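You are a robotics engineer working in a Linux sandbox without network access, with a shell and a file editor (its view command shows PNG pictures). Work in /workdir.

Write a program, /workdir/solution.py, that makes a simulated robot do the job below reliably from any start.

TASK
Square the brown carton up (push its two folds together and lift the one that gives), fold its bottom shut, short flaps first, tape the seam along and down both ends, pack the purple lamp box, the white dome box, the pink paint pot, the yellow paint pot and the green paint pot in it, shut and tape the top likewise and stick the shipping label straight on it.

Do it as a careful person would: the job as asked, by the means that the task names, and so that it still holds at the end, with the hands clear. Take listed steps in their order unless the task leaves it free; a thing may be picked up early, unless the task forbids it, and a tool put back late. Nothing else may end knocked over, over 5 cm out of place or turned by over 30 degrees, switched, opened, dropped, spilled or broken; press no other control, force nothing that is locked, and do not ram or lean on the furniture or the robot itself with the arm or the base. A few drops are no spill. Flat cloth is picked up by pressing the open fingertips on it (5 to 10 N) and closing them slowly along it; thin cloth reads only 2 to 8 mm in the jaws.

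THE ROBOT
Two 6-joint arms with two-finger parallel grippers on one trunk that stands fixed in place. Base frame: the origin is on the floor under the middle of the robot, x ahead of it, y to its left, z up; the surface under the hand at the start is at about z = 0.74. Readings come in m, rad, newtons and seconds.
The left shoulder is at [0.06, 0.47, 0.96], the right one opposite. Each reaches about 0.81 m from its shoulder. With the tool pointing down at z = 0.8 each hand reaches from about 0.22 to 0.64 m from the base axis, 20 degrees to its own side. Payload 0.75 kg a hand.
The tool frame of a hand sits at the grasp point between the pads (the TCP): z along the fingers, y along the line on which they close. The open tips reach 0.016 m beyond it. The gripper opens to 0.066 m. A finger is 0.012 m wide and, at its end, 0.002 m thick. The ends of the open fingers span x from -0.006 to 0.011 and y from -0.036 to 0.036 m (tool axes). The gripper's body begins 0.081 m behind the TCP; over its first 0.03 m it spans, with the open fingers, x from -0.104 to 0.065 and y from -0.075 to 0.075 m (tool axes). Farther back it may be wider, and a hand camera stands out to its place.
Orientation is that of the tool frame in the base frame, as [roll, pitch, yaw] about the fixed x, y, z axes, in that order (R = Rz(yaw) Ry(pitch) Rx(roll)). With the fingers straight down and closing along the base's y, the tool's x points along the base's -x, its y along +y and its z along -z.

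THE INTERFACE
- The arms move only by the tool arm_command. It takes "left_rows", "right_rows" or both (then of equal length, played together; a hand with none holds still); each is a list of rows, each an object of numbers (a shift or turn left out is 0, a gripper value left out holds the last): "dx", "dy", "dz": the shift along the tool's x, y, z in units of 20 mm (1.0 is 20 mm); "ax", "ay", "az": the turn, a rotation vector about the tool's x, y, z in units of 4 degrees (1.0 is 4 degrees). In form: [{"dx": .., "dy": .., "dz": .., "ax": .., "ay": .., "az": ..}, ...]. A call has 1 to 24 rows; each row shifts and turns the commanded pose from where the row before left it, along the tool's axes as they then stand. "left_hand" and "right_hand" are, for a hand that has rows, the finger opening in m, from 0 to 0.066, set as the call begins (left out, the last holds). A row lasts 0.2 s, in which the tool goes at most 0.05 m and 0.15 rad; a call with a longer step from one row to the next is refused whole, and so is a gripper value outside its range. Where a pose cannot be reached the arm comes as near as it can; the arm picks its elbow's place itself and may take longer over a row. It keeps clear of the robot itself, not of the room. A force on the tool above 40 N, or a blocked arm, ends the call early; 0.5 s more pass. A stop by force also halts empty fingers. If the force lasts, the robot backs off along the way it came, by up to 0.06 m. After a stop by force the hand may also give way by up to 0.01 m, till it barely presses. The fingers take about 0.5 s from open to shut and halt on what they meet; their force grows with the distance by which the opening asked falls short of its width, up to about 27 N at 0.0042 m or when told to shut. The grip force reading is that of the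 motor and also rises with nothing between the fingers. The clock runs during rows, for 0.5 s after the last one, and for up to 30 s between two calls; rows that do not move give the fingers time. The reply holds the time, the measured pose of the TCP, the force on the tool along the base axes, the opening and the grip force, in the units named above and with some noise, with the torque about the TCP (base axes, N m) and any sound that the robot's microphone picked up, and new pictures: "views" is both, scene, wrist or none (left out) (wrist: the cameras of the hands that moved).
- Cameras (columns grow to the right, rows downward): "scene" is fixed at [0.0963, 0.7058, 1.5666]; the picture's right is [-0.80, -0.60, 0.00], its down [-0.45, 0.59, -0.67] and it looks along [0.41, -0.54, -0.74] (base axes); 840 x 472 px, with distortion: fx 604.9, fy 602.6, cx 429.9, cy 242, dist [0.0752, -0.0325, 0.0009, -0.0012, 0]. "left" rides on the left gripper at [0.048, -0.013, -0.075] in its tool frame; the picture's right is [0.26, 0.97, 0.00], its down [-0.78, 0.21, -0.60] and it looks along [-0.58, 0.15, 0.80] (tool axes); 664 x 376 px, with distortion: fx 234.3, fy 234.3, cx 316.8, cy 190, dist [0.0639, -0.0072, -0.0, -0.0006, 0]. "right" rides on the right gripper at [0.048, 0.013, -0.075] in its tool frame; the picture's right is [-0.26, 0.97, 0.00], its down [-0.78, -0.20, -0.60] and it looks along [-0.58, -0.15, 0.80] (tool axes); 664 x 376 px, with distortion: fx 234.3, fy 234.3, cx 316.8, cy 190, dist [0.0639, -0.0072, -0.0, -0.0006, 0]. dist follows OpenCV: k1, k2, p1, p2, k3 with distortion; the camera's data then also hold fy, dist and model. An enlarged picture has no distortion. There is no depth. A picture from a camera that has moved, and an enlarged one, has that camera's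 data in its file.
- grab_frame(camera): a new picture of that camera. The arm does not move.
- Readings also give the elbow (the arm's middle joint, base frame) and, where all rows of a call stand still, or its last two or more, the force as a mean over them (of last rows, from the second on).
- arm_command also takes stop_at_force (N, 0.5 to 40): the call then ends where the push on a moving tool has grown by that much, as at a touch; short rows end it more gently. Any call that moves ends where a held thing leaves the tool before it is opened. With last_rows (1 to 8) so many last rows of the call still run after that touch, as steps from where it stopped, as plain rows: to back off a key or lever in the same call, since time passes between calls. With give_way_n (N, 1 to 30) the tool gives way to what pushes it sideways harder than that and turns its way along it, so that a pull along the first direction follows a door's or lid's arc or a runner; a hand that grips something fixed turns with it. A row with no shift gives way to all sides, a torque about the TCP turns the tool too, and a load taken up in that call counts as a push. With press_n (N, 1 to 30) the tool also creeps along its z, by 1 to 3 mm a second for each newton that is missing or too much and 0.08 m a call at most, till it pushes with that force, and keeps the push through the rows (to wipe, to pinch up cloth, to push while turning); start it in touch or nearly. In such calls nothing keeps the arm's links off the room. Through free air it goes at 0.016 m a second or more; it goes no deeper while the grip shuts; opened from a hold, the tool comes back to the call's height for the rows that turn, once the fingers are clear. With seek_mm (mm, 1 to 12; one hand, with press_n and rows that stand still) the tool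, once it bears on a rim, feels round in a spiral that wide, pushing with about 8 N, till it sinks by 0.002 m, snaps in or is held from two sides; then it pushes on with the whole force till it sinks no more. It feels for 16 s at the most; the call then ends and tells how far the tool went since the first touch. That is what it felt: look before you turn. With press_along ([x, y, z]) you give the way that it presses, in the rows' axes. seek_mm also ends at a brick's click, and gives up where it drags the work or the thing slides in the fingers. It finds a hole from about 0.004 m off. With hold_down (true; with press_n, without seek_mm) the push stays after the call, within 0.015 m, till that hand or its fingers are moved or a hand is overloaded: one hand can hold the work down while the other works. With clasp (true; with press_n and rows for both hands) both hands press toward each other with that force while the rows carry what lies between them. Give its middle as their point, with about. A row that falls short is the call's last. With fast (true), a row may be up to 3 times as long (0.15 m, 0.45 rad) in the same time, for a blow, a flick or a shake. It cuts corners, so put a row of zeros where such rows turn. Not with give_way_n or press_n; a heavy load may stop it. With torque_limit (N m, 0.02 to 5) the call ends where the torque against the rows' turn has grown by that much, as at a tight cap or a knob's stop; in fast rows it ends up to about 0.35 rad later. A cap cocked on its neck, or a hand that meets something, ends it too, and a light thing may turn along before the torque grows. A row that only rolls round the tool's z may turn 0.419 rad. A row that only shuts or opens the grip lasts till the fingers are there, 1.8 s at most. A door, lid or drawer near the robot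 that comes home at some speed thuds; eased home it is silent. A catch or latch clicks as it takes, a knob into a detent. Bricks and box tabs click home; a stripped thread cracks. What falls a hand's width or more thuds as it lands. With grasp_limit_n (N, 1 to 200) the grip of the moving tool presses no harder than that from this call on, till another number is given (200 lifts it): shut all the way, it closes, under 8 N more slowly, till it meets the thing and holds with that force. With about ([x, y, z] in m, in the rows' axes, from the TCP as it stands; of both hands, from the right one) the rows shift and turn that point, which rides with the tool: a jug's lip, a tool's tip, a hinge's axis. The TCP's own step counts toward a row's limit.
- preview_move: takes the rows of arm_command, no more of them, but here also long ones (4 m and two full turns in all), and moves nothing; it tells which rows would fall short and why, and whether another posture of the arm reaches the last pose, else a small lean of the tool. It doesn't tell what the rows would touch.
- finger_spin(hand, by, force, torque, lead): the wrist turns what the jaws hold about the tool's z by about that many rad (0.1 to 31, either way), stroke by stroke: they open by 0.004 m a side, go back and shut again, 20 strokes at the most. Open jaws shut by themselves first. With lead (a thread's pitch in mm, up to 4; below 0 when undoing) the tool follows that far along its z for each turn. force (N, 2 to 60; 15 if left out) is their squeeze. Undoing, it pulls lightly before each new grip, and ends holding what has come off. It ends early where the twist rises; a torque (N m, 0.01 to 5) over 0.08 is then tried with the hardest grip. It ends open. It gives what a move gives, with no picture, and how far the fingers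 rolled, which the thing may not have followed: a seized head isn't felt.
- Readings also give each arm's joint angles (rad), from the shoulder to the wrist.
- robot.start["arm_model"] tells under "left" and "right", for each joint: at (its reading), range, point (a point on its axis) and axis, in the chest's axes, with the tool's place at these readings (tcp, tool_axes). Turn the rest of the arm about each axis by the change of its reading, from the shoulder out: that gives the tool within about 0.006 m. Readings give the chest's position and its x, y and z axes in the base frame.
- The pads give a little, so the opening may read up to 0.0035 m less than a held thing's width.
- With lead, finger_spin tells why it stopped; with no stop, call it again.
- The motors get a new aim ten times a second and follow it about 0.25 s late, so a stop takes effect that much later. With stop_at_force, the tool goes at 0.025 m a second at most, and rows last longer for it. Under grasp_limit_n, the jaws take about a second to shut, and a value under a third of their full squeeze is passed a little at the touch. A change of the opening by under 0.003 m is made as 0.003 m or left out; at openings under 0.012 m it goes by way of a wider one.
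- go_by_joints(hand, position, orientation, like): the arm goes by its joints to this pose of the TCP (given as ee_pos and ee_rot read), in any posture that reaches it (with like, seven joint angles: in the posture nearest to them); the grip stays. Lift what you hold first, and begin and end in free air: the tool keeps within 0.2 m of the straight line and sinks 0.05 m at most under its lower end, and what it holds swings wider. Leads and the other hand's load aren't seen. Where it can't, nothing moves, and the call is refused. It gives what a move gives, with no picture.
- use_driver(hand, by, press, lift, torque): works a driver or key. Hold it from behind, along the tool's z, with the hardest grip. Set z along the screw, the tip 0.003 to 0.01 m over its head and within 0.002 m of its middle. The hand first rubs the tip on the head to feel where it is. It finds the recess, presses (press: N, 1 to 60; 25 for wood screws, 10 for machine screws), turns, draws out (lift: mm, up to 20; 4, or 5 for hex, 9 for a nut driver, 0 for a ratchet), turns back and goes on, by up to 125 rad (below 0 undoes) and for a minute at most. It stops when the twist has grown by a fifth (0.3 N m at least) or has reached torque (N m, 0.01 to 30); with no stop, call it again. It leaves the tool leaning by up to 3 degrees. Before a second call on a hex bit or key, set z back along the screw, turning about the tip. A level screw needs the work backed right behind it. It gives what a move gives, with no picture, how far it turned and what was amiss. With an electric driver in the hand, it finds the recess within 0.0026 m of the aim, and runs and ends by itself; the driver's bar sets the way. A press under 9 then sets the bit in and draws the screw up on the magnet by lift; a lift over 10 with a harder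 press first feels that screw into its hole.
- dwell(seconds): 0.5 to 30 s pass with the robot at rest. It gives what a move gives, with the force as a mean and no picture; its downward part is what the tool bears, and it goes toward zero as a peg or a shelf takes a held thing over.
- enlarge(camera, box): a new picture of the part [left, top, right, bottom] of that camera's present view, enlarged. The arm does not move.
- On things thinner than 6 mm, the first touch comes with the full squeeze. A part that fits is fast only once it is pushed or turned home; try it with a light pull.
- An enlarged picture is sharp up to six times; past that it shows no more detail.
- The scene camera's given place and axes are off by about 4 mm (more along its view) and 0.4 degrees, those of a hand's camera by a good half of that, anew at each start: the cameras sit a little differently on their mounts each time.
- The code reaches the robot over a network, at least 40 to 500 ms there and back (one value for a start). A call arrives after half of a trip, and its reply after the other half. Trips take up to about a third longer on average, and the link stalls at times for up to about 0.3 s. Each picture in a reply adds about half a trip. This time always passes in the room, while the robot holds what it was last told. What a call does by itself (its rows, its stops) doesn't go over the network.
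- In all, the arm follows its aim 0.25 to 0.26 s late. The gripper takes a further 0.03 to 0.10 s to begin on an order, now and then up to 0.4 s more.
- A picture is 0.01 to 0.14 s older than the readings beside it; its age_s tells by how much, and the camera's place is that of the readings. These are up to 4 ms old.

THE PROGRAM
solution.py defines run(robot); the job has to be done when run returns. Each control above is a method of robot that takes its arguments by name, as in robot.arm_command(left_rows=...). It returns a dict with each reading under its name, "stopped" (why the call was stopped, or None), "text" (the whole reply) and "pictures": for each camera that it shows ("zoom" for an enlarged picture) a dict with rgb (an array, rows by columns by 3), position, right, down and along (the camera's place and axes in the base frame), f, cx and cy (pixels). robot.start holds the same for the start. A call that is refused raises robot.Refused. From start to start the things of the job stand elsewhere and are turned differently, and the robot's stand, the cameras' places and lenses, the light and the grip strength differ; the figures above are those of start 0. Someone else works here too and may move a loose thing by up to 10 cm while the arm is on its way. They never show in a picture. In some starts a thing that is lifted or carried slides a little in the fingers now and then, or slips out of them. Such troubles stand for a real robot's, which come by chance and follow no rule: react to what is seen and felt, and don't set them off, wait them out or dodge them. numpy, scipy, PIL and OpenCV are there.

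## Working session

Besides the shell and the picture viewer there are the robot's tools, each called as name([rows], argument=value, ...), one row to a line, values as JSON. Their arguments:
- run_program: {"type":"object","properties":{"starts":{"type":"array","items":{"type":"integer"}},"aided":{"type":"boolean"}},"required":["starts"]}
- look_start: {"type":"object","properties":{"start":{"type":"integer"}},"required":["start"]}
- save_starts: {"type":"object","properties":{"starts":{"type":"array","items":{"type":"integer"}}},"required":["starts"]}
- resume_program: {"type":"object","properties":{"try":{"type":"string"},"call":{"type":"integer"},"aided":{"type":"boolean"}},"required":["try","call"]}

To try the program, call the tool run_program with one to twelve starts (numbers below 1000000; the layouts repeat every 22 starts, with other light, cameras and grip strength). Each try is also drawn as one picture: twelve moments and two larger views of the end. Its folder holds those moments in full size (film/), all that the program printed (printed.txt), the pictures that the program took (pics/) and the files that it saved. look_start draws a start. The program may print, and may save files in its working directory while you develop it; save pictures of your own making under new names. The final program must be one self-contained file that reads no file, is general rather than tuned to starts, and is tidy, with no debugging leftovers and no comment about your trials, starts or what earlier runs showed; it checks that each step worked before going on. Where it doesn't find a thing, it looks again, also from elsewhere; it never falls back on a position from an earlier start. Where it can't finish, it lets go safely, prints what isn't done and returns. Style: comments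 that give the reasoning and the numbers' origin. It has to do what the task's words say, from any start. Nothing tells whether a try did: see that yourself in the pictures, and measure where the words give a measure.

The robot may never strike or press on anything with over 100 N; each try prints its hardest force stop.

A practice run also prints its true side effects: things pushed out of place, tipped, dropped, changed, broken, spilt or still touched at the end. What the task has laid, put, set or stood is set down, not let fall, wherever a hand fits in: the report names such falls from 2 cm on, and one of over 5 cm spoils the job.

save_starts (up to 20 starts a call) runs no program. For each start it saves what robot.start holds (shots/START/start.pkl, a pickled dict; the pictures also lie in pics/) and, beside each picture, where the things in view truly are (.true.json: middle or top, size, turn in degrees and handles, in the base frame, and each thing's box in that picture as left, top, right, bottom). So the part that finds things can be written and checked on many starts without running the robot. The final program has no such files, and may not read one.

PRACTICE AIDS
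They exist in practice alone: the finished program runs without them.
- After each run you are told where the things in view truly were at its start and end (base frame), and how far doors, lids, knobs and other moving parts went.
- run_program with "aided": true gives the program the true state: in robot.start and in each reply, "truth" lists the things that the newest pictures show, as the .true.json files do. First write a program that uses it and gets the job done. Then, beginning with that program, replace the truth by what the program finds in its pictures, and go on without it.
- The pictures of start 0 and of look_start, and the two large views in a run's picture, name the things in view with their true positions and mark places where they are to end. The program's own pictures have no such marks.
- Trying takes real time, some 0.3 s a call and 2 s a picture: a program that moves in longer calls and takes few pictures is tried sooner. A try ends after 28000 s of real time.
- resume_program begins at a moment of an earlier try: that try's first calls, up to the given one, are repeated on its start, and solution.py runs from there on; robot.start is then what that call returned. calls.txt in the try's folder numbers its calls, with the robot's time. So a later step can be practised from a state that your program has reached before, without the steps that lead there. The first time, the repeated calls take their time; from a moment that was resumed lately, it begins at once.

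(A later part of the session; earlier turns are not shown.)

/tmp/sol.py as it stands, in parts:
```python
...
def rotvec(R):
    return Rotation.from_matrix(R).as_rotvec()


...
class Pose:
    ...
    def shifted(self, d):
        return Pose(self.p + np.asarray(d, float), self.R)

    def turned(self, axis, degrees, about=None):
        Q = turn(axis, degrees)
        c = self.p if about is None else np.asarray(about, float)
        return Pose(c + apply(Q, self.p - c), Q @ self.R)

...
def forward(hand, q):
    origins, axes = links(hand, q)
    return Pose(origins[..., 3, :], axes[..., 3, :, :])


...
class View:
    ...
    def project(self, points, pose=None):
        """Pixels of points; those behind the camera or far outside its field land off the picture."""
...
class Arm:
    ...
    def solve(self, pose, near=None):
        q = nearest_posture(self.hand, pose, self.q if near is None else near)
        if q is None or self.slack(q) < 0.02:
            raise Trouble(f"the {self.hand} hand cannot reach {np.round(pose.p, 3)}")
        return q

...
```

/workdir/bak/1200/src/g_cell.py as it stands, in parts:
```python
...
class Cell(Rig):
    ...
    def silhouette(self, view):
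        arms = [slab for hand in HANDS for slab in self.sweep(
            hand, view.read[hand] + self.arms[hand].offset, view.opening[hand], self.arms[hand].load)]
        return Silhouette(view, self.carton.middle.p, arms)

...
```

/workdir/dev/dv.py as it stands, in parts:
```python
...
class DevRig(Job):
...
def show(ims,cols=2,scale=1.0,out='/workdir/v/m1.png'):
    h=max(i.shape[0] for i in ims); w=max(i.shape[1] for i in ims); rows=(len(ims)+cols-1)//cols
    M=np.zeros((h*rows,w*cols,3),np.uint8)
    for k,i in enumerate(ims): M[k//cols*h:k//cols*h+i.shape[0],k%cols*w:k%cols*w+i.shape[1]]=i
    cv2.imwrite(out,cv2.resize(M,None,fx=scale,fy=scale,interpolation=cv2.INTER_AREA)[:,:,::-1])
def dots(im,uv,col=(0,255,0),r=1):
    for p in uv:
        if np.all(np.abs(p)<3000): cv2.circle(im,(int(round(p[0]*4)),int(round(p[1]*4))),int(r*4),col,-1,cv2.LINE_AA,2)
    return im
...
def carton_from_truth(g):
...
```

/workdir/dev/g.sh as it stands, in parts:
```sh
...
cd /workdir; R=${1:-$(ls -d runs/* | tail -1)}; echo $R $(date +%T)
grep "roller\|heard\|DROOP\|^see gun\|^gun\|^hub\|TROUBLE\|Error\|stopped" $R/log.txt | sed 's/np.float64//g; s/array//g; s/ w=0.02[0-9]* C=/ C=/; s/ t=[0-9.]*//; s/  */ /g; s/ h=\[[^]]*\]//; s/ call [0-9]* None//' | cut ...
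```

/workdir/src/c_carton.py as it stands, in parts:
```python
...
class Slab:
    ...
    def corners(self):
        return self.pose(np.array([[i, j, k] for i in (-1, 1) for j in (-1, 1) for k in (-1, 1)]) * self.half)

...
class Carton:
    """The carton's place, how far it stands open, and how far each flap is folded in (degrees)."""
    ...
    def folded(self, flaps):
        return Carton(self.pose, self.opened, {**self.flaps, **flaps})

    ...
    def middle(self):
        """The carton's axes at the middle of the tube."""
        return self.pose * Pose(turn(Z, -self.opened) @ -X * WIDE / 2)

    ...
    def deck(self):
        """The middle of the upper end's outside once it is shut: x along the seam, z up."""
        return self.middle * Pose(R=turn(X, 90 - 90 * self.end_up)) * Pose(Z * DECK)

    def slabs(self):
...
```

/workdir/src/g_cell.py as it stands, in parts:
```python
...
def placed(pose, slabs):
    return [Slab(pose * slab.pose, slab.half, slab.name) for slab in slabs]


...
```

View /workdir/v/m1.png

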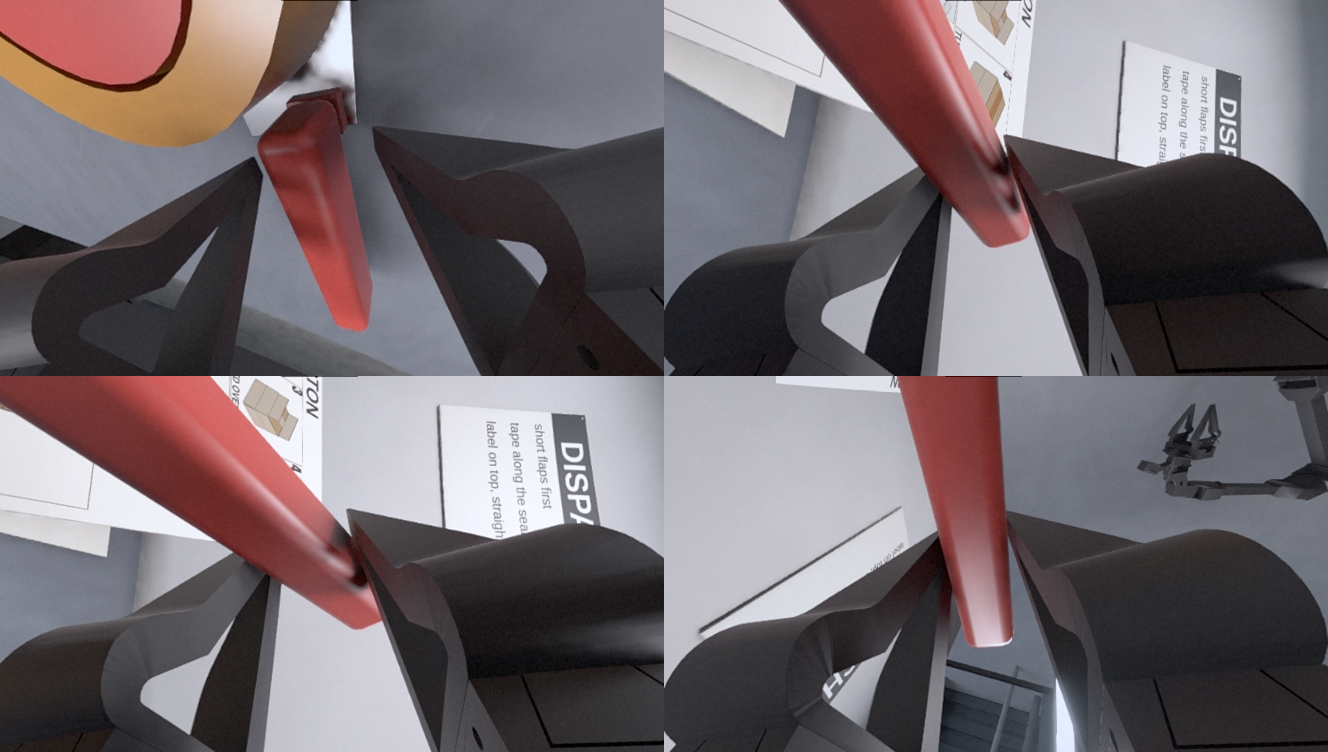

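```bash
cd /workdir && python - <<'E'
import sys; sys.path.insert(0,'dev')
from dv import *
class R: start={}
g=DevRig(R(),'runs/100_start53/c488.pkl')
f=open('runs/100_start53/rec.pkl','rb'); rows=[]
while True:
    try: rows+=pickle.load(f)
    except EOFError: break
for r in rows:
    if r[0]=='right' and 479<=r[-1]<=492:
        q=r[2]+g.right.offset; qa=r[3]+g.right.offset; H=forward('right',q)*g.gun_held; A=forward('right',qa)*g.gun_held
        low=min(s.corners()[:,2].min() for s in placed(A,GUN))
        print(r[-1],np.round(qa,2),'roller',np.round(H(ROLLER),3),'deck',np.round(g.carton.deck.inv()(H(ROLLER))*1000),'aim',np.round(g.carton.deck.inv()(A(ROLLER))*1000),'low',round(low,3),np.round(r[6]),r[7])
print({k:np.round(v.p,3) for k,v in g.things.items()})
fs=['runs/100_start53/film/10_1273s.png','runs/100_start53/film/11_1457s.png']
ims=[cv2.imread(f)[:,:,::-1] for f in fs]; print(ims[0].shape)
ims+=[cv2.imread(f'runs/100_start53/pics/{n}_zoom.png')[:,:,::-1] for n in (567,568)]
show(ims,2,0.8)
E
cat src/e_plan.py
```

```text
479 [-0.17  0.73  1.47 -2.88 -1.13 -0.77] roller [ 0.686 -0.453  0.757] deck [-517.  133.  -89.] aim [-518.  133.  -88.] low 0.727 [-6.  1.  1.] [-0.08, -0.11, 0.04]
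480 [-0.17  0.73  1.47 -2.88 -1.13 -0.77] roller [ 0.688 -0.456  0.759] deck [-520.  133.  -87.] aim [-518.  133.  -88.] low 0.727 [-4. -2.  3.] [-0.2, -0.18, -0.16]
481 [-0.18  0.72  1.43 -2.9  -1.2  -0.76] roller [ 0.688 -0.46   0.765] deck [-523.  137.  -81.] aim [-526.  135.  -76.] low 0.739 [-1.  1. -5.] [-0.02, -0.33, 0.09]
482 [-0.32  0.88  1.26 -2.37 -1.58 -0.57] roller [ 0.696 -0.479  0.766] deck [-542.  146.  -80.] aim [-541.  145.  -82.] low 0.735 [-1.  0. -3.] [-0.24, 0.03, -0.05]
483 [-0.37  0.81  1.36 -2.06 -1.67 -0.42] roller [ 0.69  -0.486  0.803] deck [-542.  154.  -43.] aim [-543.  152.  -39.] low 0.783 [ 7. -3. -8.] [-0.17, 0.22, -0.04]
484 [-0.14  0.66  1.54 -1.33 -1.33  0.43] roller [ 0.671 -0.372  0.818] deck [-452.   83.  -28.] aim [-452.   82.  -24.] low 0.805 [ 7. -2. -8.] [0.04, 0.13, 0.14]
485 [ 0.2   0.76  1.67 -0.77 -1.02  1.56] roller [ 0.527 -0.127  0.865] deck [-181.   -2.   19.] aim [-158.   -0.   14.] low 0.788 [ 6. -6.  4.] [-0.58, -0.75, 0.07]
486 [ 0.2   0.89  1.63 -0.74 -1.08  1.49] roller [ 0.543 -0.125  0.86 ] deck [-191.  -15.   14.] aim [-158.   -0.  -36.] low 0.738 [ 8. -8. 20.] [-0.35, -0.22, -0.1]
488 [ 0.2   0.89  1.63 -0.74 -1.08  1.49] roller [ 0.545 -0.126  0.858] deck [-193.  -15.   12.] aim [-158.   -0.  -36.] low 0.738 [ 7. -8. 20.] [-0.22, -0.27, -0.08]
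489 [ 0.2   0.89  1.63 -0.74 -1.08  1.49] roller [ 0.545 -0.126  0.857] deck [-193.  -15.   11.] aim [-158.   -0.  -36.] low 0.738 [ 8. -8. 19.] [-0.16, -0.28, -0.15]
490 [ 0.25  0.86  1.69 -0.69 -1.09  1.38] roller [ 0.533 -0.113  0.854] deck [-175.  -16.    8.] aim [-130.    0.  -45.] low 0.737 [14. -8. 14.] [-0.09, -0.78, -0.04]
491 [ 0.26  0.85  1.69 -0.69 -1.09  1.59] roller [ 0.521 -0.106  0.884] deck [-161.  -14.   38.] aim [-117.    0.   -7.] low 0.751 [16. -9. 12.] [-0.17, -1.26, -0.08]
492 [ 0.26  0.85  1.7  -0.7  -1.09  1.81] roller [ 0.516 -0.106  0.9  ] deck [-158.  -10.   54.] aim [-113.    1.   33.] low 0.772 [-1. -1. -2.] [-0.5, -0.45, -0.06]
{'notice': array([0.683, 0.004, 0.74 ]), 'label': array([0.492, 0.212, 0.815]), 'feeder': array([0.492, 0.212, 0.815])}
(400, 640, 3)


# --------------------------------------------------------------- clearance
# The robot keeps clear of nothing in the room, so every motion is first tried on a model in which
# the arms and the things are sets of boxes.

def block(x, y, z, pose=Pose(), name=""):
    """A box from its ranges, in mm, along the axes of a frame."""
    ranges = np.array([x, y, z]) / 1000
    return Slab(pose * Pose(ranges.mean(1)), (ranges[:, 1] - ranges[:, 0]) / 2, name)


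# Measured on pictures of the arms. The links are numbered as links() returns them.
BODY = [(0, block((-35, 35), (-50, 50), (0, 300))), (0, block((-25, 90), (-50, 50), (265, 335))),
        (1, block((-28, 28), (-50, 50), (-30, 60))), (1, block((-22, 22), (-24, 24), (60, 200))),
        (2, block((-30, 30), (-42, 42), (-110, 25))),
        (3, block((-42, 42), (-42, 42), (-232, -145))), (3, block((-38, 27), (-38, 38), (-145, -100))),
        (3, block((-19, 21), (-77, 77), (-105, -72))),           # the fingers' rail
        (3, block((-112, -60), (-27, 27), (-142, -93))), (3, block((-62, -35), (-18, 18), (-150, -110))),
        (3, block((20, 63), (-26, 26), (-95, -68)))]             # the two cameras and their stalk
# A finger in slices from its tip back: the range along the tool's x, the thickness, the range along z.
FINGER = [((-2, 11), 3, (11, 16)), ((-4, 12), 6, (3, 11)), ((-8, 15), 10, (-7, 3)), ((-12, 18), 14, (-18, -7)),
          ((-16, 21), 19, (-30, -18)), ((-21, 25), 25, (-45, -30)), ((-27, 29), 33, (-72, -45))]
ROOM = [block((190, 1200), (-900, 900), (600, 740), name="table"),
        block((-300, 195), (-700, 700), (600, 832), name="platform")]


class Shape:
    """Boxes through the moments of a motion: centres and axes by moment and box, and half sizes."""

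    def __init__(self, p, R, half):
        self.p, self.R, self.half = p, R, half

    @staticmethod
    def of(*moments):
        return Shape(np.array([[s.pose.p for s in slabs] for slabs in moments]),
                     np.array([[s.pose.R for s in slabs] for slabs in moments]),
                     np.array([s.half for s in moments[0]]))

    @staticmethod
    def arm(hand, q, opening, load=(), tips=0):
        """An arm with what it carries, less the first `tips` slices of its fingers."""
        parts = BODY + [(3, slab) for slab in load]
        for x, thick, z in FINGER[tips:]:
            parts += [(3, block(x, sorted((k * opening * 500, k * (opening * 500 + thick))), z)) for k in (-1, 1)]
        origins, axes = links(hand, np.atleast_2d(q))
        link, local = [i for i, _ in parts], Shape.of([slab for _, slab in parts])
        axes = axes[:, link]
        return Shape(origins[:, link] + (axes @ local.p[0, :, :, None])[..., 0], axes @ local.R, local.half)

    def only(self, boxes):
        return Shape(self.p[:, boxes], self.R[:, boxes], self.half[boxes])

    def during(self, moments):
        return Shape(self.p[moments], self.R[moments], self.half) if len(self.p) > 1 else self

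    def gaps(self, other, most=0.05):
        """For each moment the least gap to another shape: below zero where they overlap."""
        count, batch = max(len(self.p), len(other.p)), 1 + 100000 // (len(self.half) * len(other.half))
        if count > batch:             # in batches, to spare memory
            return np.concatenate([self.during(slice(i, i + batch)).gaps(other.during(slice(i, i + batch)), most)
                                   for i in range(0, count, batch)])
        pa, Ra, pb, Rb = (np.broadcast_to(v, (count,) + v.shape[1:]) for v in (self.p, self.R, other.p, other.R))
        # Only pairs whose one box comes near the ball round the other are worked out in full.
        local = pa[:, None] @ Rb - (pb[:, :, None] @ Rb)
        outside = np.maximum(np.abs(local) - other.half[:, None], 0)
        k, j, i = np.nonzero((outside * outside).sum(-1) < (most + np.linalg.norm(self.half, axis=1)) ** 2)
        a, b = self.half[i], other.half[j]
        M = np.swapaxes(Ra[k, i], 1, 2) @ Rb[k, j]
        t = ((pb[k, j] - pa[k, i])[:, None] @ Ra[k, i])[:, 0]
        A, u, v = np.abs(M), [1, 2, 0], [2, 0, 1]
        # Two boxes are apart by the widest gap along a face's normal or across two edges.
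        faces = np.maximum(np.abs(t) - a - (A @ b[..., None])[..., 0],
                           np.abs(t[:, None] @ M)[:, 0] - b - (a[:, None] @ A)[:, 0])
        edges = (np.abs(t[:, v, None] * M[:, u] - t[:, u, None] * M[:, v])
                 - a[:, u, None] * A[:, v] - a[:, v, None] * A[:, u]
                 - b[:, None, u] * A[:, :, v] - b[:, None, v] * A[:, :, u] - 1e-5) / np.sqrt(np.maximum(1 - M * M, 1e-9))
        least = np.full(count, most)
        np.minimum.at(least, k, np.maximum(faces.max(1), edges.max((1, 2))))
        return least


def self_gaps(shape):
    """Gaps between a hand (past its wrist) and its own upper arm."""
    return shape.only(slice(7, None)).gaps(shape.only(slice(0, 3)))


def between(a, b, step=0.04):
    """Joint angles from a to b, close enough that no part of the arm moves more than about 2 cm."""
    count = int(np.abs((b - a) * [1, 1, 0.8, 0.45, 0.45, 0.3]).max() / step) + 2
    return np.linspace(a, b, count)


def strain(arm, q):
    """A cost for postures near the joints' stops, near full stretch or with the wrist straight."""
    read = q - arm.offset
    room = np.min([(read - JOINT_MIN).min(-1), (JOINT_MAX - read).min(-1),
                   0.5 * (read[..., 2] - 0.25), np.abs(read[..., 4]) + 0.05], axis=0)
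    return np.where(room > 0.1, 3 * np.maximum(1 - room / 0.45, 0) ** 2, np.inf)


def crowding(gap, least=0.004, ample=0.022):
    """A cost for coming close to things."""
    return np.where(gap > least, 8 * np.maximum(1 - (gap - least) / (ample - least), 0) ** 2, np.inf)


def all_tracks(arm, poses, cost, price=0.0, near=None):
    """For each run of poses (by candidate and step) its joint track and its cost.

    cost(q, step) prices postures; a run costs its own price and that of its dearest step."""
    q = inverse(arm.hand, poses.p, poses.R)
    count, q = q.shape[1], q.reshape(-1, *q.shape[2:])
    total = strain(arm, q).max(1) + np.resize(price, len(q))
    total[np.abs(np.diff(q, axis=1)).max((1, 2), initial=0) > 0.9] = np.inf
    if near is not None:
        total += 0.1 * np.nan_to_num(np.linalg.norm(q[:, 0] - near, axis=1))
    crowded = np.zeros(len(q))
    for step in range(q.shape[1]):
        alive = np.nonzero(np.isfinite(total + crowded))[0]
        if len(alive):
            crowded[alive] = np.maximum(crowded[alive], cost(q[alive, step], step))
    # Each run was tried with the wrist bent either way.
    better = np.argmin((total + crowded).reshape(2, count), 0) * count + np.arange(count)
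    return q[better], (total + crowded)[better]


def best_track(arm, poses, cost, price=0.0, near=None):
    """The index, joint track and cost of the cheapest of these runs."""
    tracks, costs = all_tracks(arm, poses, cost, price, near)
    best = np.argmin(costs)
    if not np.isfinite(costs[best]):
        raise NoRoom(f"the {arm.hand} hand finds no room")
    return best, tracks[best], costs[best]


def best_chain(arm, stages, keep=2500):
    """The cheapest smooth track that takes one of the poses of each stage, and its dearest step.

    A stage is an array of poses, their prices and a function that prices postures."""
    layers = []
    for poses, price, cost in stages:
        q = inverse(arm.hand, poses.p, poses.R).reshape(-1, 6)
        own = strain(arm, q) + np.resize(price, len(q))
        alive = np.isfinite(own)
        q, own = q[alive], own[alive] + (cost(q[alive]) if alive.any() else 0)
        kept = np.argsort(own)[:min(keep, np.isfinite(own).sum())]
        if len(kept) == 0:
            raise NoRoom(f"the {arm.hand} hand finds no room")
        q, own, total, source = q[kept], own[kept], own[kept], None
        if layers:
            leap = cdist(q, layers[-1][0], "sqeuclidean")
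            ways = layers[-1][2] + np.where((leap < 0.8) & (np.outer(q[:, 4], layers[-1][0][:, 4]) > 0), 6 * leap, np.inf)
            total, source = own + ways.min(1), ways.argmin(1)
        layers.append((q, own, total, source))
    best, track, dearest = np.argmin(layers[-1][2]), [], 0
    if not np.isfinite(layers[-1][2][best]):
        raise NoRoom(f"the {arm.hand} hand finds no smooth way")
    for q, own, _, source in layers[::-1]:
        track.insert(0, q[best])
        dearest, best = max(dearest, own[best]), None if source is None else source[best]
    return np.array(track), dearest


RANDOM = np.random.default_rng(0)


def route(arm, goal, gaps, plain=True):
    """Joint angles to go by on a clear way to the goal; gaps(q) tells the clearance of postures."""
    start = arm.q
    ends, bends = gaps(np.array([start, goal])), np.sign([arm.bend(start), arm.bend(goal)])

    def completed(stops):
        """Where the wrist has to pass straight, it does so in a leg of its own."""
        way = []
        for a, b in zip([start] + stops, stops + [goal]):
            if arm.bend(a) * arm.bend(b) < 0:
                straight = a + (b - a) * arm.bend(a) / (a[4] - b[4])
                way += [straight + np.eye(6)[4] * 0.25 * np.sign(arm.bend(end)) for end in (a, b)]
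            way.append(b)
        return way

    def shortfall(way):
        """How far the way comes within 25 mm of things; near its ends it may be as close as they are."""
        q = np.concatenate([between(a, b) for a, b in zip([start] + way, way)])
        far, clear = [np.abs(q - end).max(1) for end in (start, goal)], gaps(q)
        wanted, least = (np.minimum(most, np.min([gap - 0.002 + slope * d for gap, d in zip(ends, far)], axis=0))
                         for most, slope in ((0.025, 0.06), (0.008, 0.01)))
        return np.max(wanted - clear) + 0.015 * np.any(clear < least - 0.001)

    def usable(q):
        return arm.slack(q) > 0.1 and (bends * arm.bend(q)).max() > 0.3

    def above(q):
        """No further stop, or one straight above this end of the way."""
        raised = [nearest_posture(arm.hand, forward(arm.hand, q).shifted(Z * up), q) for up in (0.05, 0.1, 0.16)]
        return [[]] + [[up] for up in raised if up is not None and usable(up) and np.abs(up - q).max() < 0.9]

    def detours(spread):
        for shares in [[0.5], [0.15, 0.85]] * 50:
            head, tail = stops[RANDOM.integers(len(stops))]
            a, b = (head or [start])[0], (tail or [goal])[0]
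            # Ways round things mostly lead over them, with the upper arm leaning back.
            shift = (RANDOM.normal(size=6) * [0.6, 0.5, 0.6, 0.8, 0.8, 0.5] - [0, 0.5, 0.3, 0, 0, 0]) * spread
            vias = [a + (b - a) * t + shift + RANDOM.normal(size=6) * 0.25 * spread for t in shares]
            if all(map(usable, vias)) and gaps(np.array(vias)).min() > 0.03:
                yield head + vias + tail

    best, stops = (np.inf, None), [(head, tail) for head in above(start) for tail in above(goal)]
    for spread in (0, 0.1, 0.25, 0.4, 0.6, 0.8, 1.0, 0.5, 0.7)[not plain:]:
        if best[0] <= 0 or (best[0] < 0.008 and spread > 0.5):
            break
        ways = map(completed, detours(spread) if spread else [head + tail for head, tail in stops])
        for way in sorted(ways, key=lambda way: np.linalg.norm(np.diff([start] + way, axis=0), axis=1).sum())[:25]:
            best = min(best, (shortfall(way), way), key=lambda tried: tried[0])
            if best[0] <= 0:
                break
    if best[0] > 0.015:
        raise NoRoom(f"no clear way was found for the {arm.hand} arm")
    log("route", round(best[0], 3), len(best[1])) if best[0] > 0.004 else None
    return best[1]
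```

View /workdir/v/m1.png

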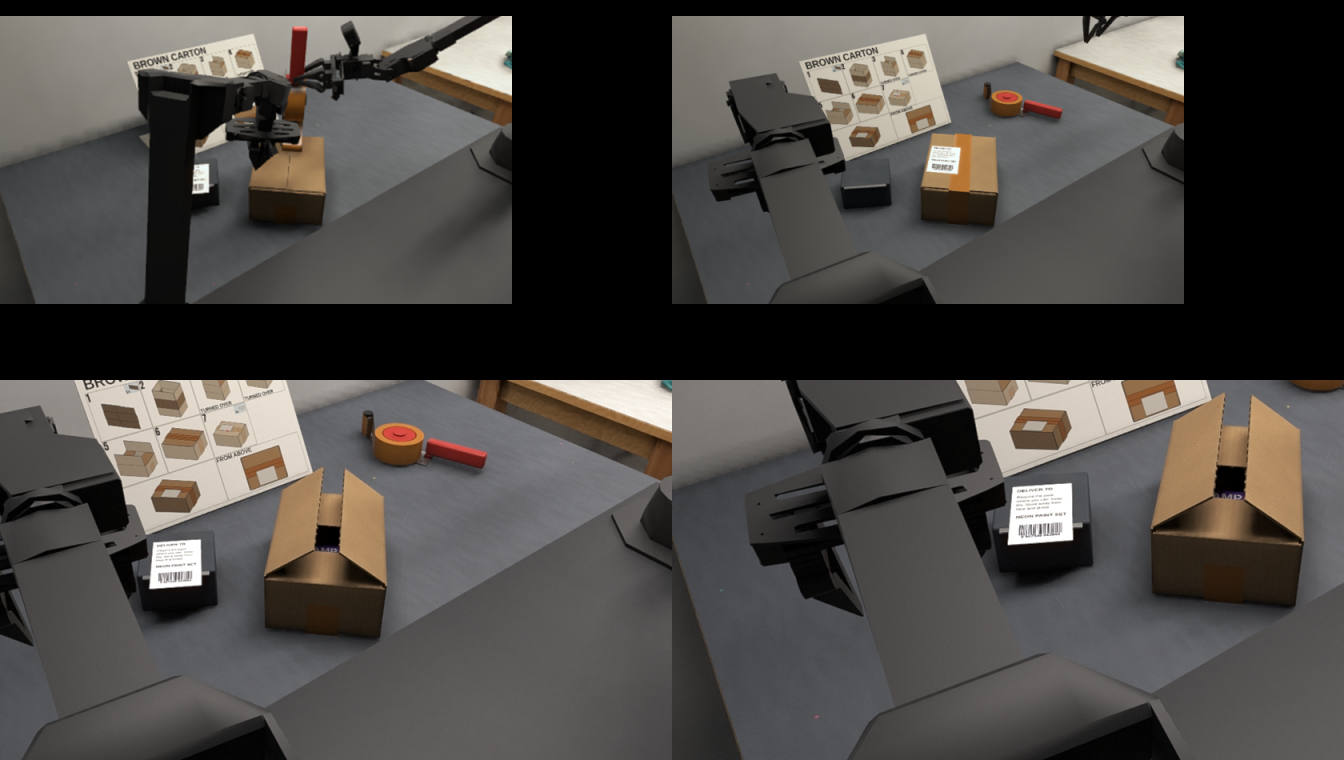

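```bash
cd /workdir && sed 's/np.float64//g' runs/100_start54/log.txt | awk '/^=== 16 /{p=1} p' | cut -c1-200 | head -62; cd dev; python - <<'E'
from dv import *
ims=[]
for f in ('100_start54/see509','100_start54/see510','100_start58/see526','100_start58/see525'):
    try: (v,),c0,free,c,T,n,(s,)=pickle.load(open('/workdir/runs/'+f+'.pkl','rb'))
    except FileNotFoundError: continue
    uv=v.project(c.deck.p[None])[0].astype(int); im=v.rgb[max(uv[1]-130,0):uv[1]+190,max(uv[0]-170,0):uv[0]+170]
    ims.append(cv2.resize(np.clip(255*(im/255)**0.7,0,255).astype(np.uint8),None,fx=2,fy=2,interpolation=cv2.INTER_CUBIC))
show(ims,2)
E
```

```text
=== 16 tape n 440 clock 1099.6
   SAW n=445 d=0.012 moved=0 mid=[ 0.442 -0.005  0.793] open=89.0 f1=52 b1=53 | err=[-0.5  0.8  0.9] [-0.1  0.1 -0.5] true open=88 53 53
SAVED tape_1_0 after call 447
gun 10 -0.3 12.3 [ 0.0203  0.6542  1.5962 -2.9228 -0.9204 -0.2356] [-0.3213  0.76    1.4656 -1.9695 -1.5332 -0.4099]
hold 0.4412295168563663 [ 0.9297  0.546   1.4802 -0.0894  0.7737  0.2368]
   SAW n=449 d=0.013 moved=0 mid=[ 0.442 -0.005  0.793] open=89.0 f1=51 b1=53 | err=[-0.2  0.2  0.7] [-0.   0.1 -0.3] true open=88 53 53
pressed left [ 0.6 -0.7 -2.5]
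[hold] n=451 t=1122.7
   l p=[0.394 0.039 0.862] e=[ 6 -7 20] a=[-2.1 -2.1 -0.6] F=[ 3 -3 15] w=0.0655 eq=[ 0.1 -1.7 -0.7 -0.3 -0.6 -0.4] q=[ 0.93  0.55  1.48 -0.09  0.77  0.23]
   r p=[ 0.173 -0.762  1.089] e=[-2  2 -4] a=[0.4 0.6 0.1] F=[ 2 -3  0] w=0.0 eq=[-0.1 -0.2  0.7 -0.3  0.  -0.2] q=[-1.2  -0.3   1.81 -0.01  1.4  -0.  ]
   CARTON  n=451: c=[0.496, 0.067, 0.792] yaw=-42.0 tilt=90 Bb=90 Fb=90 Lb=90 Bt=90 Ft=90 Lt=95 Bw=92 Lw=88
gun 10 -0.3 12.3 [ 0.0203  0.6542  1.5962 -2.9228 -0.9204 -0.2356] [-0.3213  0.76    1.4656 -1.9695 -1.5332 -0.4099]
   SAW gun 455 [ 6.  -1.4  0. ] err (array([ 1.6, -1.5,  0. ]), (0.8))
hub 0.8165154192182753 [ 0.    -0.003  0.   ]
   DROOP gripped n=463/463 t=1143.0 1.8 yaw 11.4 c=[-4. -1. -3.] h=[-97. -19.  -0.] tilt=3 w=0.023 ff=33.3 model=[0. 0. 0.]
see gun 1.79 3 -0.004 0.0 -0.0
   DROOP seen n=469/469 t=1159.9 4.1 yaw 10.4 c=[-7. -3. -7.] h=[-100.  -20.    0.] tilt=93 w=0.0216 ff=33.1 model=[0. 3. 0.]
SAVED pre after call 470
  [-158  -36 -152    0    0] n=471 roller=[-157    3  -41] true=[-159   -5  -37] pitch=-152 pry=0 dr=1 c=[-4 -2 -5] t6=0.06 w=21.6 ff=33 C=[495  67]
   call 472 None ['heard: rip']
  [-136  -32 -152    5    0] n=472 roller=[-133    2  -36] true=[-135   -8  -35] pitch=-152 pry=1 dr=2 c=[-3 -2 -5] t6=-0.24 w=21.6 ff=33 C=[495  67]
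   call 473 None ['heard: rip, rip']
  [-133    8 -145    5    0] n=473 roller=[-120    1   14] true=[-121   -7   16] pitch=-147 pry=1 dr=1 c=[-2 -2 -5] t6=0.18 w=21.6 ff=32 C=[495  67]
  [-105   19 -108    0    0] n=475 roller=[-103    3   14] true=[-106   -6   16] pitch=-108 pry=1 dr=2 c=[-4 -1 -4] t6=0.06 w=21.6 ff=33 C=[495  67]
  [-99  12 -98   0 -10] n=476 roller=[-104    3    9] true=[-103   -6   13] pitch=-97 pry=-0 dr=2 c=[-4 -2 -4] t6=0.31 w=21.6 ff=32 C=[495  67]
   call 477 None ['heard: rip, rip']
  [-30   9 -90   0 -10] n=477 roller=[-35   2   9] true=[-35  -6  12] pitch=-89 pry=0 dr=2 c=[-3  0 -2] t6=0.03 w=21.6 ff=33 C=[495  67]
hold 0.9062398982778005 [0.5865 0.8433 1.0087 0.5772 1.2476 1.7584]
pressed left [ 1.6  1.8 -0.8]
[hold2] n=482 t=1204.9
   l p=[0.476 0.069 0.86 ] e=[ 6 -3 21] a=[-1.9 -1.7  0.4] F=[ 1  2 17] w=0.0 eq=[-0.3 -2.  -0.1  0.8 -0.3 -0.3] q=[0.58 0.84 1.01 0.58 1.24 1.75]
   r p=[ 0.482 -0.059  1.03 ] e=[-3 -2 19] a=[ 1.7 -1.2 -0.1] F=[2 1 0] w=0.0216 eq=[ 0.1 -2.1  0.5  0.4 -0.5  0.1] q=[ 0.75  0.33  1.91 -0.13 -0.61  0.08]
   CARTON  n=482: c=[0.495, 0.067, 0.792] yaw=-42.0 tilt=90 Fb=90 Lb=90 Bt=90 Ft=90 Lt=95 Rt=96 Lw=88
SAVED hop after call 482
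   call 483 None ['heard: rip, rip, rip']
  [ 70   9 -82   0 -10] n=483 roller=[65 -2  9] true=[65 -7 11] pitch=-81 pry=-0 dr=2 c=[-2  1  0] t6=-0.06 w=21.6 ff=33 C=[495  67]
   call 484 None ['heard: rip, rip']
  [116   9 -76   0  -9] n=484 roller=[112  -1   9] true=[112  -6  11] pitch=-75 pry=-0 dr=2 c=[-2  0  0] t6=-0.19 w=21.6 ff=33 C=[495  67]
  [148 -14 -27   0   0] n=486 roller=[147   2 -18] true=[147  -2 -18] pitch=-27 pry=0 dr=2 c=[0 0 1] t6=0.00 w=21.6 ff=34 C=[495  67]
SAVED air after call 486
   call 487 None ['heard: rip']
  [139 -10 -27  -6   0] n=487 roller=[136   3 -10] true=[139  -1 -15] pitch=-25 pry=-2 dr=2 c=[ 1 -1  1] t6=0.35 w=22.0 ff=33 C=[495  67]
  [136 -10 -27  -6   0] n=488 roller=[134   3  -8] true=[139  -2 -14] pitch=-25 pry=-2 dr=2 c=[ 0 -2  1] t6=0.32 w=22.0 ff=33 C=[495  67]
   call 489 None ['heard: rip']
  [134 -26 -27  -6   0] n=489 roller=[132   2 -24] true=[140  -1 -33] pitch=-26 pry=-3 dr=2 c=[ 1 -3  1] t6=0.31 w=22.3 ff=33 C=[495  67]
   call 490 None ['heard: rip']
  [134 -46 -27  -6   0] n=490 roller=[131   1 -44] true=[139  -2 -52] pitch=-25 pry=-4 dr=2 c=[ 1 -1  1] t6=0.30 w=23.0 ff=33 C=[495  67]
  [134 -46 -44  -4   0] n=491 roller=[130   2 -48] true=[141  -3 -54] pitch=-43 pry=-4 dr=2 c=[ 0 -2  1] t6=0.20 w=23.8 ff=33 C=[496  67]
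   call 492 None ['heard: snap']
  [135 -46 -52  -4   0] n=492 roller=[134   3 -49] true=[142  -1 -50] pitch=-51 pry=-2 dr=2 c=[-1  0  1] t6=0.35 w=24.1 ff=33 C=[496  67]
  [169 -36 -52   0   0] n=493 roller=[168   2 -38] true=[172  -1 -38] pitch=-52 pry=-1 dr=2 c=[-1  0  1] t6=-0.13 w=24.1 ff=33 C=[496  67]
see gun 1.21 3 -0.002 0.0 -9.872212541916653
   DROOP seen n=497/497 t=1252.2 4.9 yaw -0.3 c=[-3. -5. -1.] h=[-97.  -5.   7.] tilt=91 w=0.0241 ff=33.1 model=[-0.3  3.  -9.9]
gun 9 -0.14999999999999997 10.9 [ 0.0318  0.6587  1.5885 -2.918  -0.8776 -0.4458] [-0.3373  0.8696  1.2416 -2.0629 -1.7005 -0.5556]
gun 9 -0.14999999999999997 11.0 [ 0.0367  0.6566  1.591  -2.929  -0.8732 -0.2619] [-0.3356  0.8656  1.2412 -2.0696 -1.6973 -0.38  ]
   DROOP down n=503/503 t=1272.2 4.4 yaw 10.1 c=[-6. -1. -4.] h=[-100.  -17.    3.] tilt=9 w=0.0216 ff=32.9 model=[0. 3. 0.]
   SAW n=510 d=0.008 moved=1 mid=[ 0.441 -0.004  0.793] open=89.0 f1=77 b1=71 | err=[-0.   1.4  1. ] [-0.1 -0.1 -0.1] true open=88 80 80
TROUBLE 510 the tape does not hold the flaps tape:243
[trouble] n=510 t=1287.1
   l p=[0.365 0.407 1.09 ] e=[-2  1  0] a=[0.4 0.1 0.3] F=[1 0 0] w=0.0 eq=[ 0.1 -0.4  0.3 -0.5  0.2  0.4] q=[ 0.2  -0.31  1.81 -0.01  1.4   0.01]
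   r p=[ 0.175 -0.765  1.092] e=[ 0 -1  0] a=[0.1 0.  0.2] F=[ 2 -4  2] w=0.0497 eq=[-0.2  0.2 -0.2  0.1  0.  -0.5] q=[-1.2  -0.3   1.8   0.    1.4  -0.01]
   CARTON  n=510: c=[0.495, 0.067, 0.792] yaw=-42.0 tilt=90 Lt=95 Lw=88
```

View /workdir/v/m1.png

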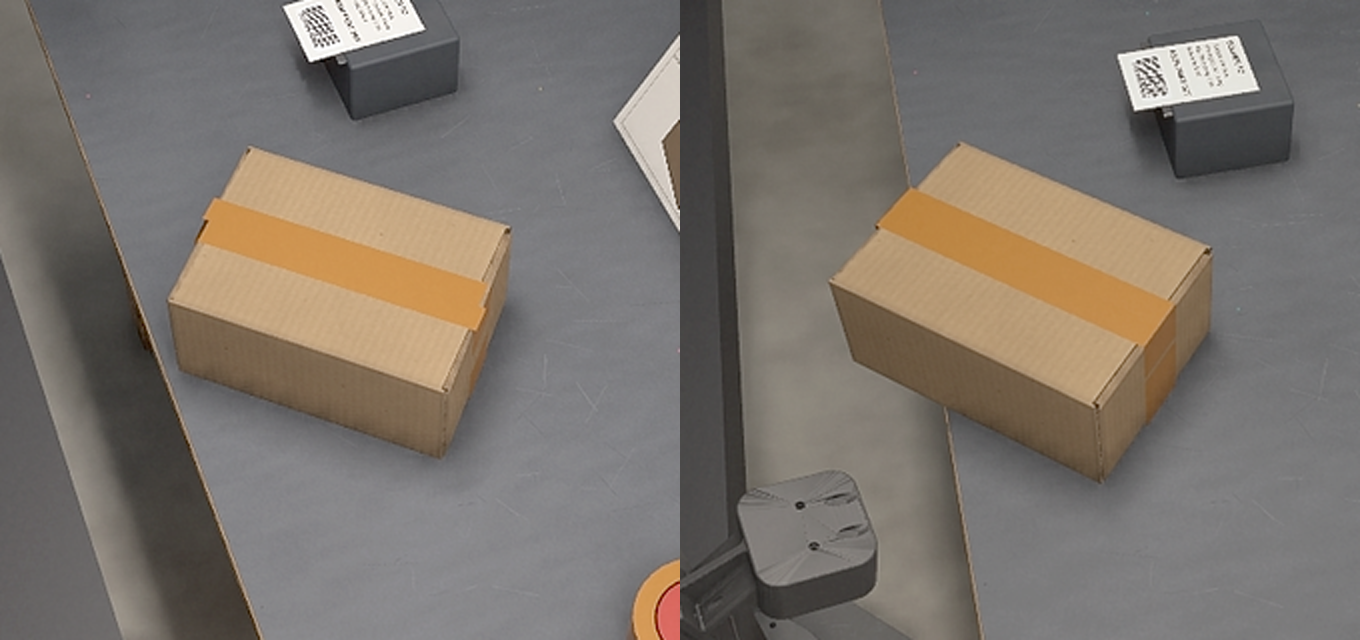

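```bash
cd /workdir/dev && cat ed.py real.py | head -60; cat > t_fit.py <<'E'
from dv import *
import sys
class G: pass
def truth(T,c0):
    g=G(); g.T=T; g.carton=c0; return carton_from_truth(g)
def fitv(carton, silhouette, K):
    def varied(x):
        pose = carton.pose.turned(Z, x[2], carton.middle.p).shifted((x[0] / 1000, x[1] / 1000, 0))
        return Carton(pose, opened + x[3] * shears, carton.flaps).folded({flap: carton.flaps[flap] + angle for flap, angle in zip(free, x[5:])})
    def misfit(x, blur): return silhouette.misfit(varied(x).slabs(), 1 + x[4] / 100, blur)
    free = [(wall, carton.end_up) for wall in WALLS if carton.stands and carton.flaps[wall, carton.end_up] not in ((90,) if wall in LONG_WALLS else (0, 90))]
    shears = True; opened=90 if K>0.1 else carton.opened
    x, steps = np.zeros(5 + len(free)), np.r_[2, 2, 0.8, 1, 0.5, [2] * len(free)]
    stiffness = np.r_[0.001, 0.001, 0.003, K, 2, [0.02] * len(free)]
    for blur in (12, 12, 8, 8, 5, 0, 3, 3, 1.5, 1.5):
        if not blur:
            for k, flap in enumerate(free, 5):
                tries = np.r_[x[k], np.arange(-70, 100, 15) - carton.flaps[flap]]
                x[k] = min(tries, key=lambda a: np.sum(misfit(np.r_[x[:k], a, x[k + 1:]], 3) ** 2) + stiffness[k] * a * a)
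            continue
        now = misfit(x, blur)
        slopes = np.array([misfit(x + step, blur) - misfit(x - step, blur) for step in np.diag(steps)]) / (2 * steps[:, None])
        held = stiffness + (np.arange(len(x)) > 2) * 100 * (blur > 5)
        x -= np.linalg.solve(slopes @ slopes.T + np.diag(held), slopes @ now + stiffness * x)
    return varied(x)
out={}
for d in sorted(glob.glob('/workdir/runs/099_*')+glob.glob('/workdir/runs/100_*')):
    b=None; k=0
    for f in sorted(glob.glob(d+'/see*.pkl')):
        (v,),c0,free,c,T,n,(s,)=pickle.load(open(f,'rb'))
        if n>260: break
        if not c0.stands or c0.shut or c0.flaps['front',-1]>75: continue
        k+=1
        if k>7: break
        t=truth(T,c0)
        if abs(t.opened-90)>5: continue
        for K in (0.1,5,20,100):
            c=fitv(c0,s,K); e=np.r_[(c.middle.p-t.middle.p)[:2]*1000,np.degrees(rotvec(c.pose.R@t.pose.R.T))[2],c.opened-t.opened]
            out.setdefault(K,{}).setdefault(d[-2:],[]).append(e)
for K,r in out.items():
    print('K',K)
    for st,e in r.items(): e=np.array(e); print('  ',st,'mean',np.round(e.mean(0),1),'ptp',np.round(np.ptp(e,axis=0),1))
E
time python t_fit.py
```

```text
def sub(p,old,new,cnt=1):
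    p='/workdir/'+p; s=open(p).read(); assert s.count(old)>=1,(p,old); open(p,'w').write(s.replace(old,new) if cnt==0 else s.replace(old,new,cnt))
def cut(p,a,b,new):
    p='/workdir/'+p; s=open(p).read(); i=s.index(a); j=s.index(b,i) if b else len(s); open(p,'w').write(s[:i]+new+s[j:])
# like sim, but with the real picture functions
import sys; sys.path.insert(0,'/workdir/dev')
import dv
keep={k:getattr(dv,k) for k in('likeness','contrast','find_thing')}
from sim import *
for k,v in keep.items(): setattr(dv,k,v); globals()[k]=v
def recs(d):
    rec=[]
    with open(d+'/rec.pkl','rb') as f:
        while True:
            try: rec+=pickle.load(f)
            except EOFError: return rec
def hand_view(g,f,rec):
    hand='left' if 'left' in f else 'right'; c=loadview(f)
    q=min((r[2] for r in rec if r[0]==hand),key=lambda q:np.linalg.norm(as_read(hand,q)((0.048,0.013*SENSE[hand],-0.075))-c['position'])+0.1*np.linalg.norm(as_read(hand,q).R@vec(-0.58,-0.15*SENSE[hand],0.8)-c['along']))
    v=View(c); v.camera=hand; v.read={hand:q}; v.given=as_read(hand,q).inv()*v.given; g.place(v); return v
def states(d): return sorted(glob.glob(d+'/c[0-9]*.pkl'),key=lambda f:int(f.split('/c')[-1][:-4]))
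def scene_view(g,f):
    v=View(loadview(f)); v.camera='scene'; g.place(v); return v
K 0.1
   37 mean [-1.1 -1.3  0.1 -0.4] ptp [1.5 1.7 0.6 0.9]
   40 mean [-2.6  0.9  0.2  1.3] ptp [0.8 1.  0.3 1. ]
   41 mean [-4.9 -0.5  0.1  0.2] ptp [0.9 1.9 1.2 1.7]
   44 mean [ 1.1  0.8  0.7 -0.7] ptp [4.6 3.4 2.8 2.4]
   46 mean [3.7 4.3 0.  0.6] ptp [1.3 2.6 0.2 0.2]
   51 mean [ 1.4 -2.6 -0.2  0.5] ptp [0.6 0.9 0.4 0.4]
   43 mean [-6.2 -1.  -0.  -0.3] ptp [1.1 1.6 0.5 1.5]
   45 mean [ 1.6  3.3 -0.1 -0.2] ptp [1.3 1.5 0.3 0.4]
   47 mean [-1.1  0.   0.1  0.1] ptp [1.3 1.1 0.4 0.5]
   48 mean [-3.4  0.8  0.4  0.1] ptp [0.9 1.6 0.7 0.4]
   49 mean [ 3.2 -2.6  0.1  0.1] ptp [2.2 2.  0.5 1.1]
   50 mean [-3.1 -2.6  0.4 -0.8] ptp [1.6 1.3 0.4 1.5]
   52 mean [-9.   3.5  0.2 -5. ] ptp [11.9 14.5  2.5 14.8]
   53 mean [-3.   1.1  0.2 -0.2] ptp [1.  1.4 0.7 1.4]
   54 mean [ 2.5 -4.  -0.8  0.3] ptp [0.8 0.6 0.3 0.6]
   55 mean [ 1.4  1.8  0.5 -0.7] ptp [2.1 2.1 1.1 0.9]
   57 mean [-4.6 -4.2 -0.4  0.8] ptp [1.  2.8 0.7 1.5]
   58 mean [-3.5  2.9  1.  -1.4] ptp [1.6 1.8 1.3 2.5]
K 5
   37 mean [-1.  -0.8  0.1  1.3] ptp [2.3 1.6 0.6 1.2]
   40 mean [-3.   1.   0.2 -0.2] ptp [1.  1.8 0.5 1. ]
   41 mean [-4.7 -0.6  0.1 -0. ] ptp [0.7 1.9 1.2 1.4]
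   44 mean [ 0.6 -0.   1.1 -1.4] ptp [4.  2.  1.7 1.7]
   46 mean [3.6 4.3 0.2 0.3] ptp [1.4 3.1 0.6 0.7]
   51 mean [ 1.4 -1.7 -0.1 -0.4] ptp [0.5 1.8 0.3 0.8]
   43 mean [-6.2 -1.   0.1 -0.5] ptp [1.1 1.6 0.5 0.9]
   45 mean [ 1.8  3.4 -0.2  0.1] ptp [1.3 2.1 0.3 0.6]
   47 mean [-1.2  0.1  0.   0.6] ptp [1.2 1.  0.6 0.4]
   48 mean [-3.4  1.   0.2  0.7] ptp [0.9 2.1 0.8 0.9]
   49 mean [ 3.3 -2.8  0.6 -0.5] ptp [2.  1.2 0.3 1. ]
   50 mean [-2.9 -2.3  0.4  0.7] ptp [1.2 1.4 0.5 1.1]
   52 mean [-6.4  2.1  0.4 -0.5] ptp [10.6  6.8  3.8  1.1]
   53 mean [-2.9  1.4  0.3 -1.4] ptp [1.  1.8 0.6 0.7]
   54 mean [ 2.5 -3.9 -0.9  0.6] ptp [0.5 0.8 0.7 0.8]
   55 mean [ 1.6  1.8  0.3 -0.3] ptp [1.7 2.5 1.2 0.7]
   57 mean [-4.4 -4.3 -0.4 -0.2] ptp [2.1 1.9 0.9 0.8]
   58 mean [-3.4  2.8  0.8 -0.5] ptp [2.8 1.9 1.1 0.7]
K 20
   37 mean [-0.9 -0.8  0.1  1.7] ptp [2.5 2.1 0.6 1.1]
   40 mean [-3.   1.1  0.3 -0.4] ptp [1.  2.1 0.5 1.2]
   41 mean [-4.7 -0.5  0.2 -0.1] ptp [0.7 1.8 1.2 1.4]
   44 mean [ 0.6 -0.1  1.2 -1.4] ptp [3.8 1.8 1.7 1.5]
   46 mean [3.6 4.3 0.3 0.2] ptp [1.5 3.6 0.8 1.1]
   51 mean [ 1.5 -1.5 -0.1 -0.7] ptp [0.6 2.5 0.2 1. ]
   43 mean [-6.2 -1.1  0.  -0.5] ptp [1.1 1.6 0.5 1. ]
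   45 mean [ 1.9  3.5 -0.2  0.2] ptp [1.4 2.  0.3 0.7]
   47 mean [-1.1  0.2 -0.   0.8] ptp [1.3 0.9 0.6 0.6]
   48 mean [-3.3  1.1  0.1  1. ] ptp [0.9 2.1 0.8 1.2]
   49 mean [ 3.3 -2.8  0.7 -0.6] ptp [1.9 1.2 0.3 0.8]
   50 mean [-2.8 -2.1  0.5  1.1] ptp [1.  1.3 0.6 1.5]
   52 mean [-6.5  2.   0.5 -0.3] ptp [10.5  6.5  3.5  0.3]
   53 mean [-2.9  1.5  0.3 -1.5] ptp [1.  1.8 0.5 0.9]
   54 mean [ 2.5 -3.8 -1.   0.8] ptp [0.6 1.1 0.8 1.4]
   55 mean [ 1.7  1.9  0.2 -0.2] ptp [1.7 2.2 1.1 0.6]
   57 mean [-4.5 -4.2 -0.4 -0.3] ptp [2.2 2.  0.8 0.7]
   58 mean [-3.3  2.9  0.8 -0.3] ptp [2.9 1.5 1.  0.8]
K 100
   37 mean [-0.8 -0.7  0.1  1.9] ptp [2.5 2.  0.5 1. ]
   40 mean [-3.1  1.2  0.3 -0.5] ptp [1.  1.1 0.5 1.3]
   41 mean [-4.7 -0.6  0.2 -0.2] ptp [0.7 1.6 1.2 1.4]
   44 mean [ 0.6 -0.1  1.2 -1.4] ptp [4.1 1.7 1.7 1.5]
   46 mean [3.6 4.3 0.3 0.2] ptp [1.5 3.7 0.9 1.3]
   51 mean [ 1.5 -1.4 -0.1 -0.8] ptp [0.6 2.8 0.3 1. ]
   43 mean [-6.2 -1.2  0.  -0.5] ptp [1.  1.7 0.4 1. ]
   45 mean [ 1.9  3.4 -0.2  0.3] ptp [1.6 1.8 0.3 0.7]
   47 mean [-1.1  0.2 -0.1  0.9] ptp [1.5 1.4 0.6 0.8]
   48 mean [-3.3  1.2  0.1  1.2] ptp [0.9 2.4 0.8 1.3]
   49 mean [ 3.3 -2.8  0.7 -0.6] ptp [1.9 1.3 0.3 0.8]
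   50 mean [-2.7 -2.2  0.4  1.2] ptp [0.8 1.5 0.6 1.6]
   52 mean [-6.5  2.1  0.5 -0.2] ptp [10.9  7.1  4.   0.1]
   53 mean [-3.   1.5  0.3 -1.5] ptp [1.1 1.8 0.6 0.9]
   54 mean [ 2.5 -3.8 -1.   0.9] ptp [0.7 1.1 0.9 1.7]
   55 mean [ 1.7  1.9  0.2 -0.1] ptp [1.5 2.1 1.2 0.6]
   57 mean [-4.4 -4.2 -0.4 -0.3] ptp [2.2 2.  0.9 0.7]
   58 mean [-3.2  2.9  0.7 -0.3] ptp [2.9 1.7 1.  0.8]
real	4m5.356s
user	4m3.188s
sys	0m2.120s
```

```bash
cd /workdir/dev && python - <<'E'
from dv import *
class R: start={}
ims=[]
for st,c in (('52','c152'),('58',None),('44',None),('55',None)):
    d=glob.glob(f'/workdir/runs/*_start{st}')[-1]; f=sorted(glob.glob(d+'/c1[0-9][0-9].pkl'))[0]
    g=DevRig(R(),f); im=np.clip(255*(g.backdrop.rgb/255)**0.7,0,255).astype(np.uint8).copy()
    dots(im,g.backdrop.project(np.array([(g.edge,y,TABLE) for y in np.arange(-0.4,0.4,0.02)])))
    ims.append(im); print(st,g.edge)
show(ims,2,0.8)
E
```

```text
52 0.2597832415163488
58 0.3110929960549497
44 0.303668400117006
55 0.2838974234254992
```

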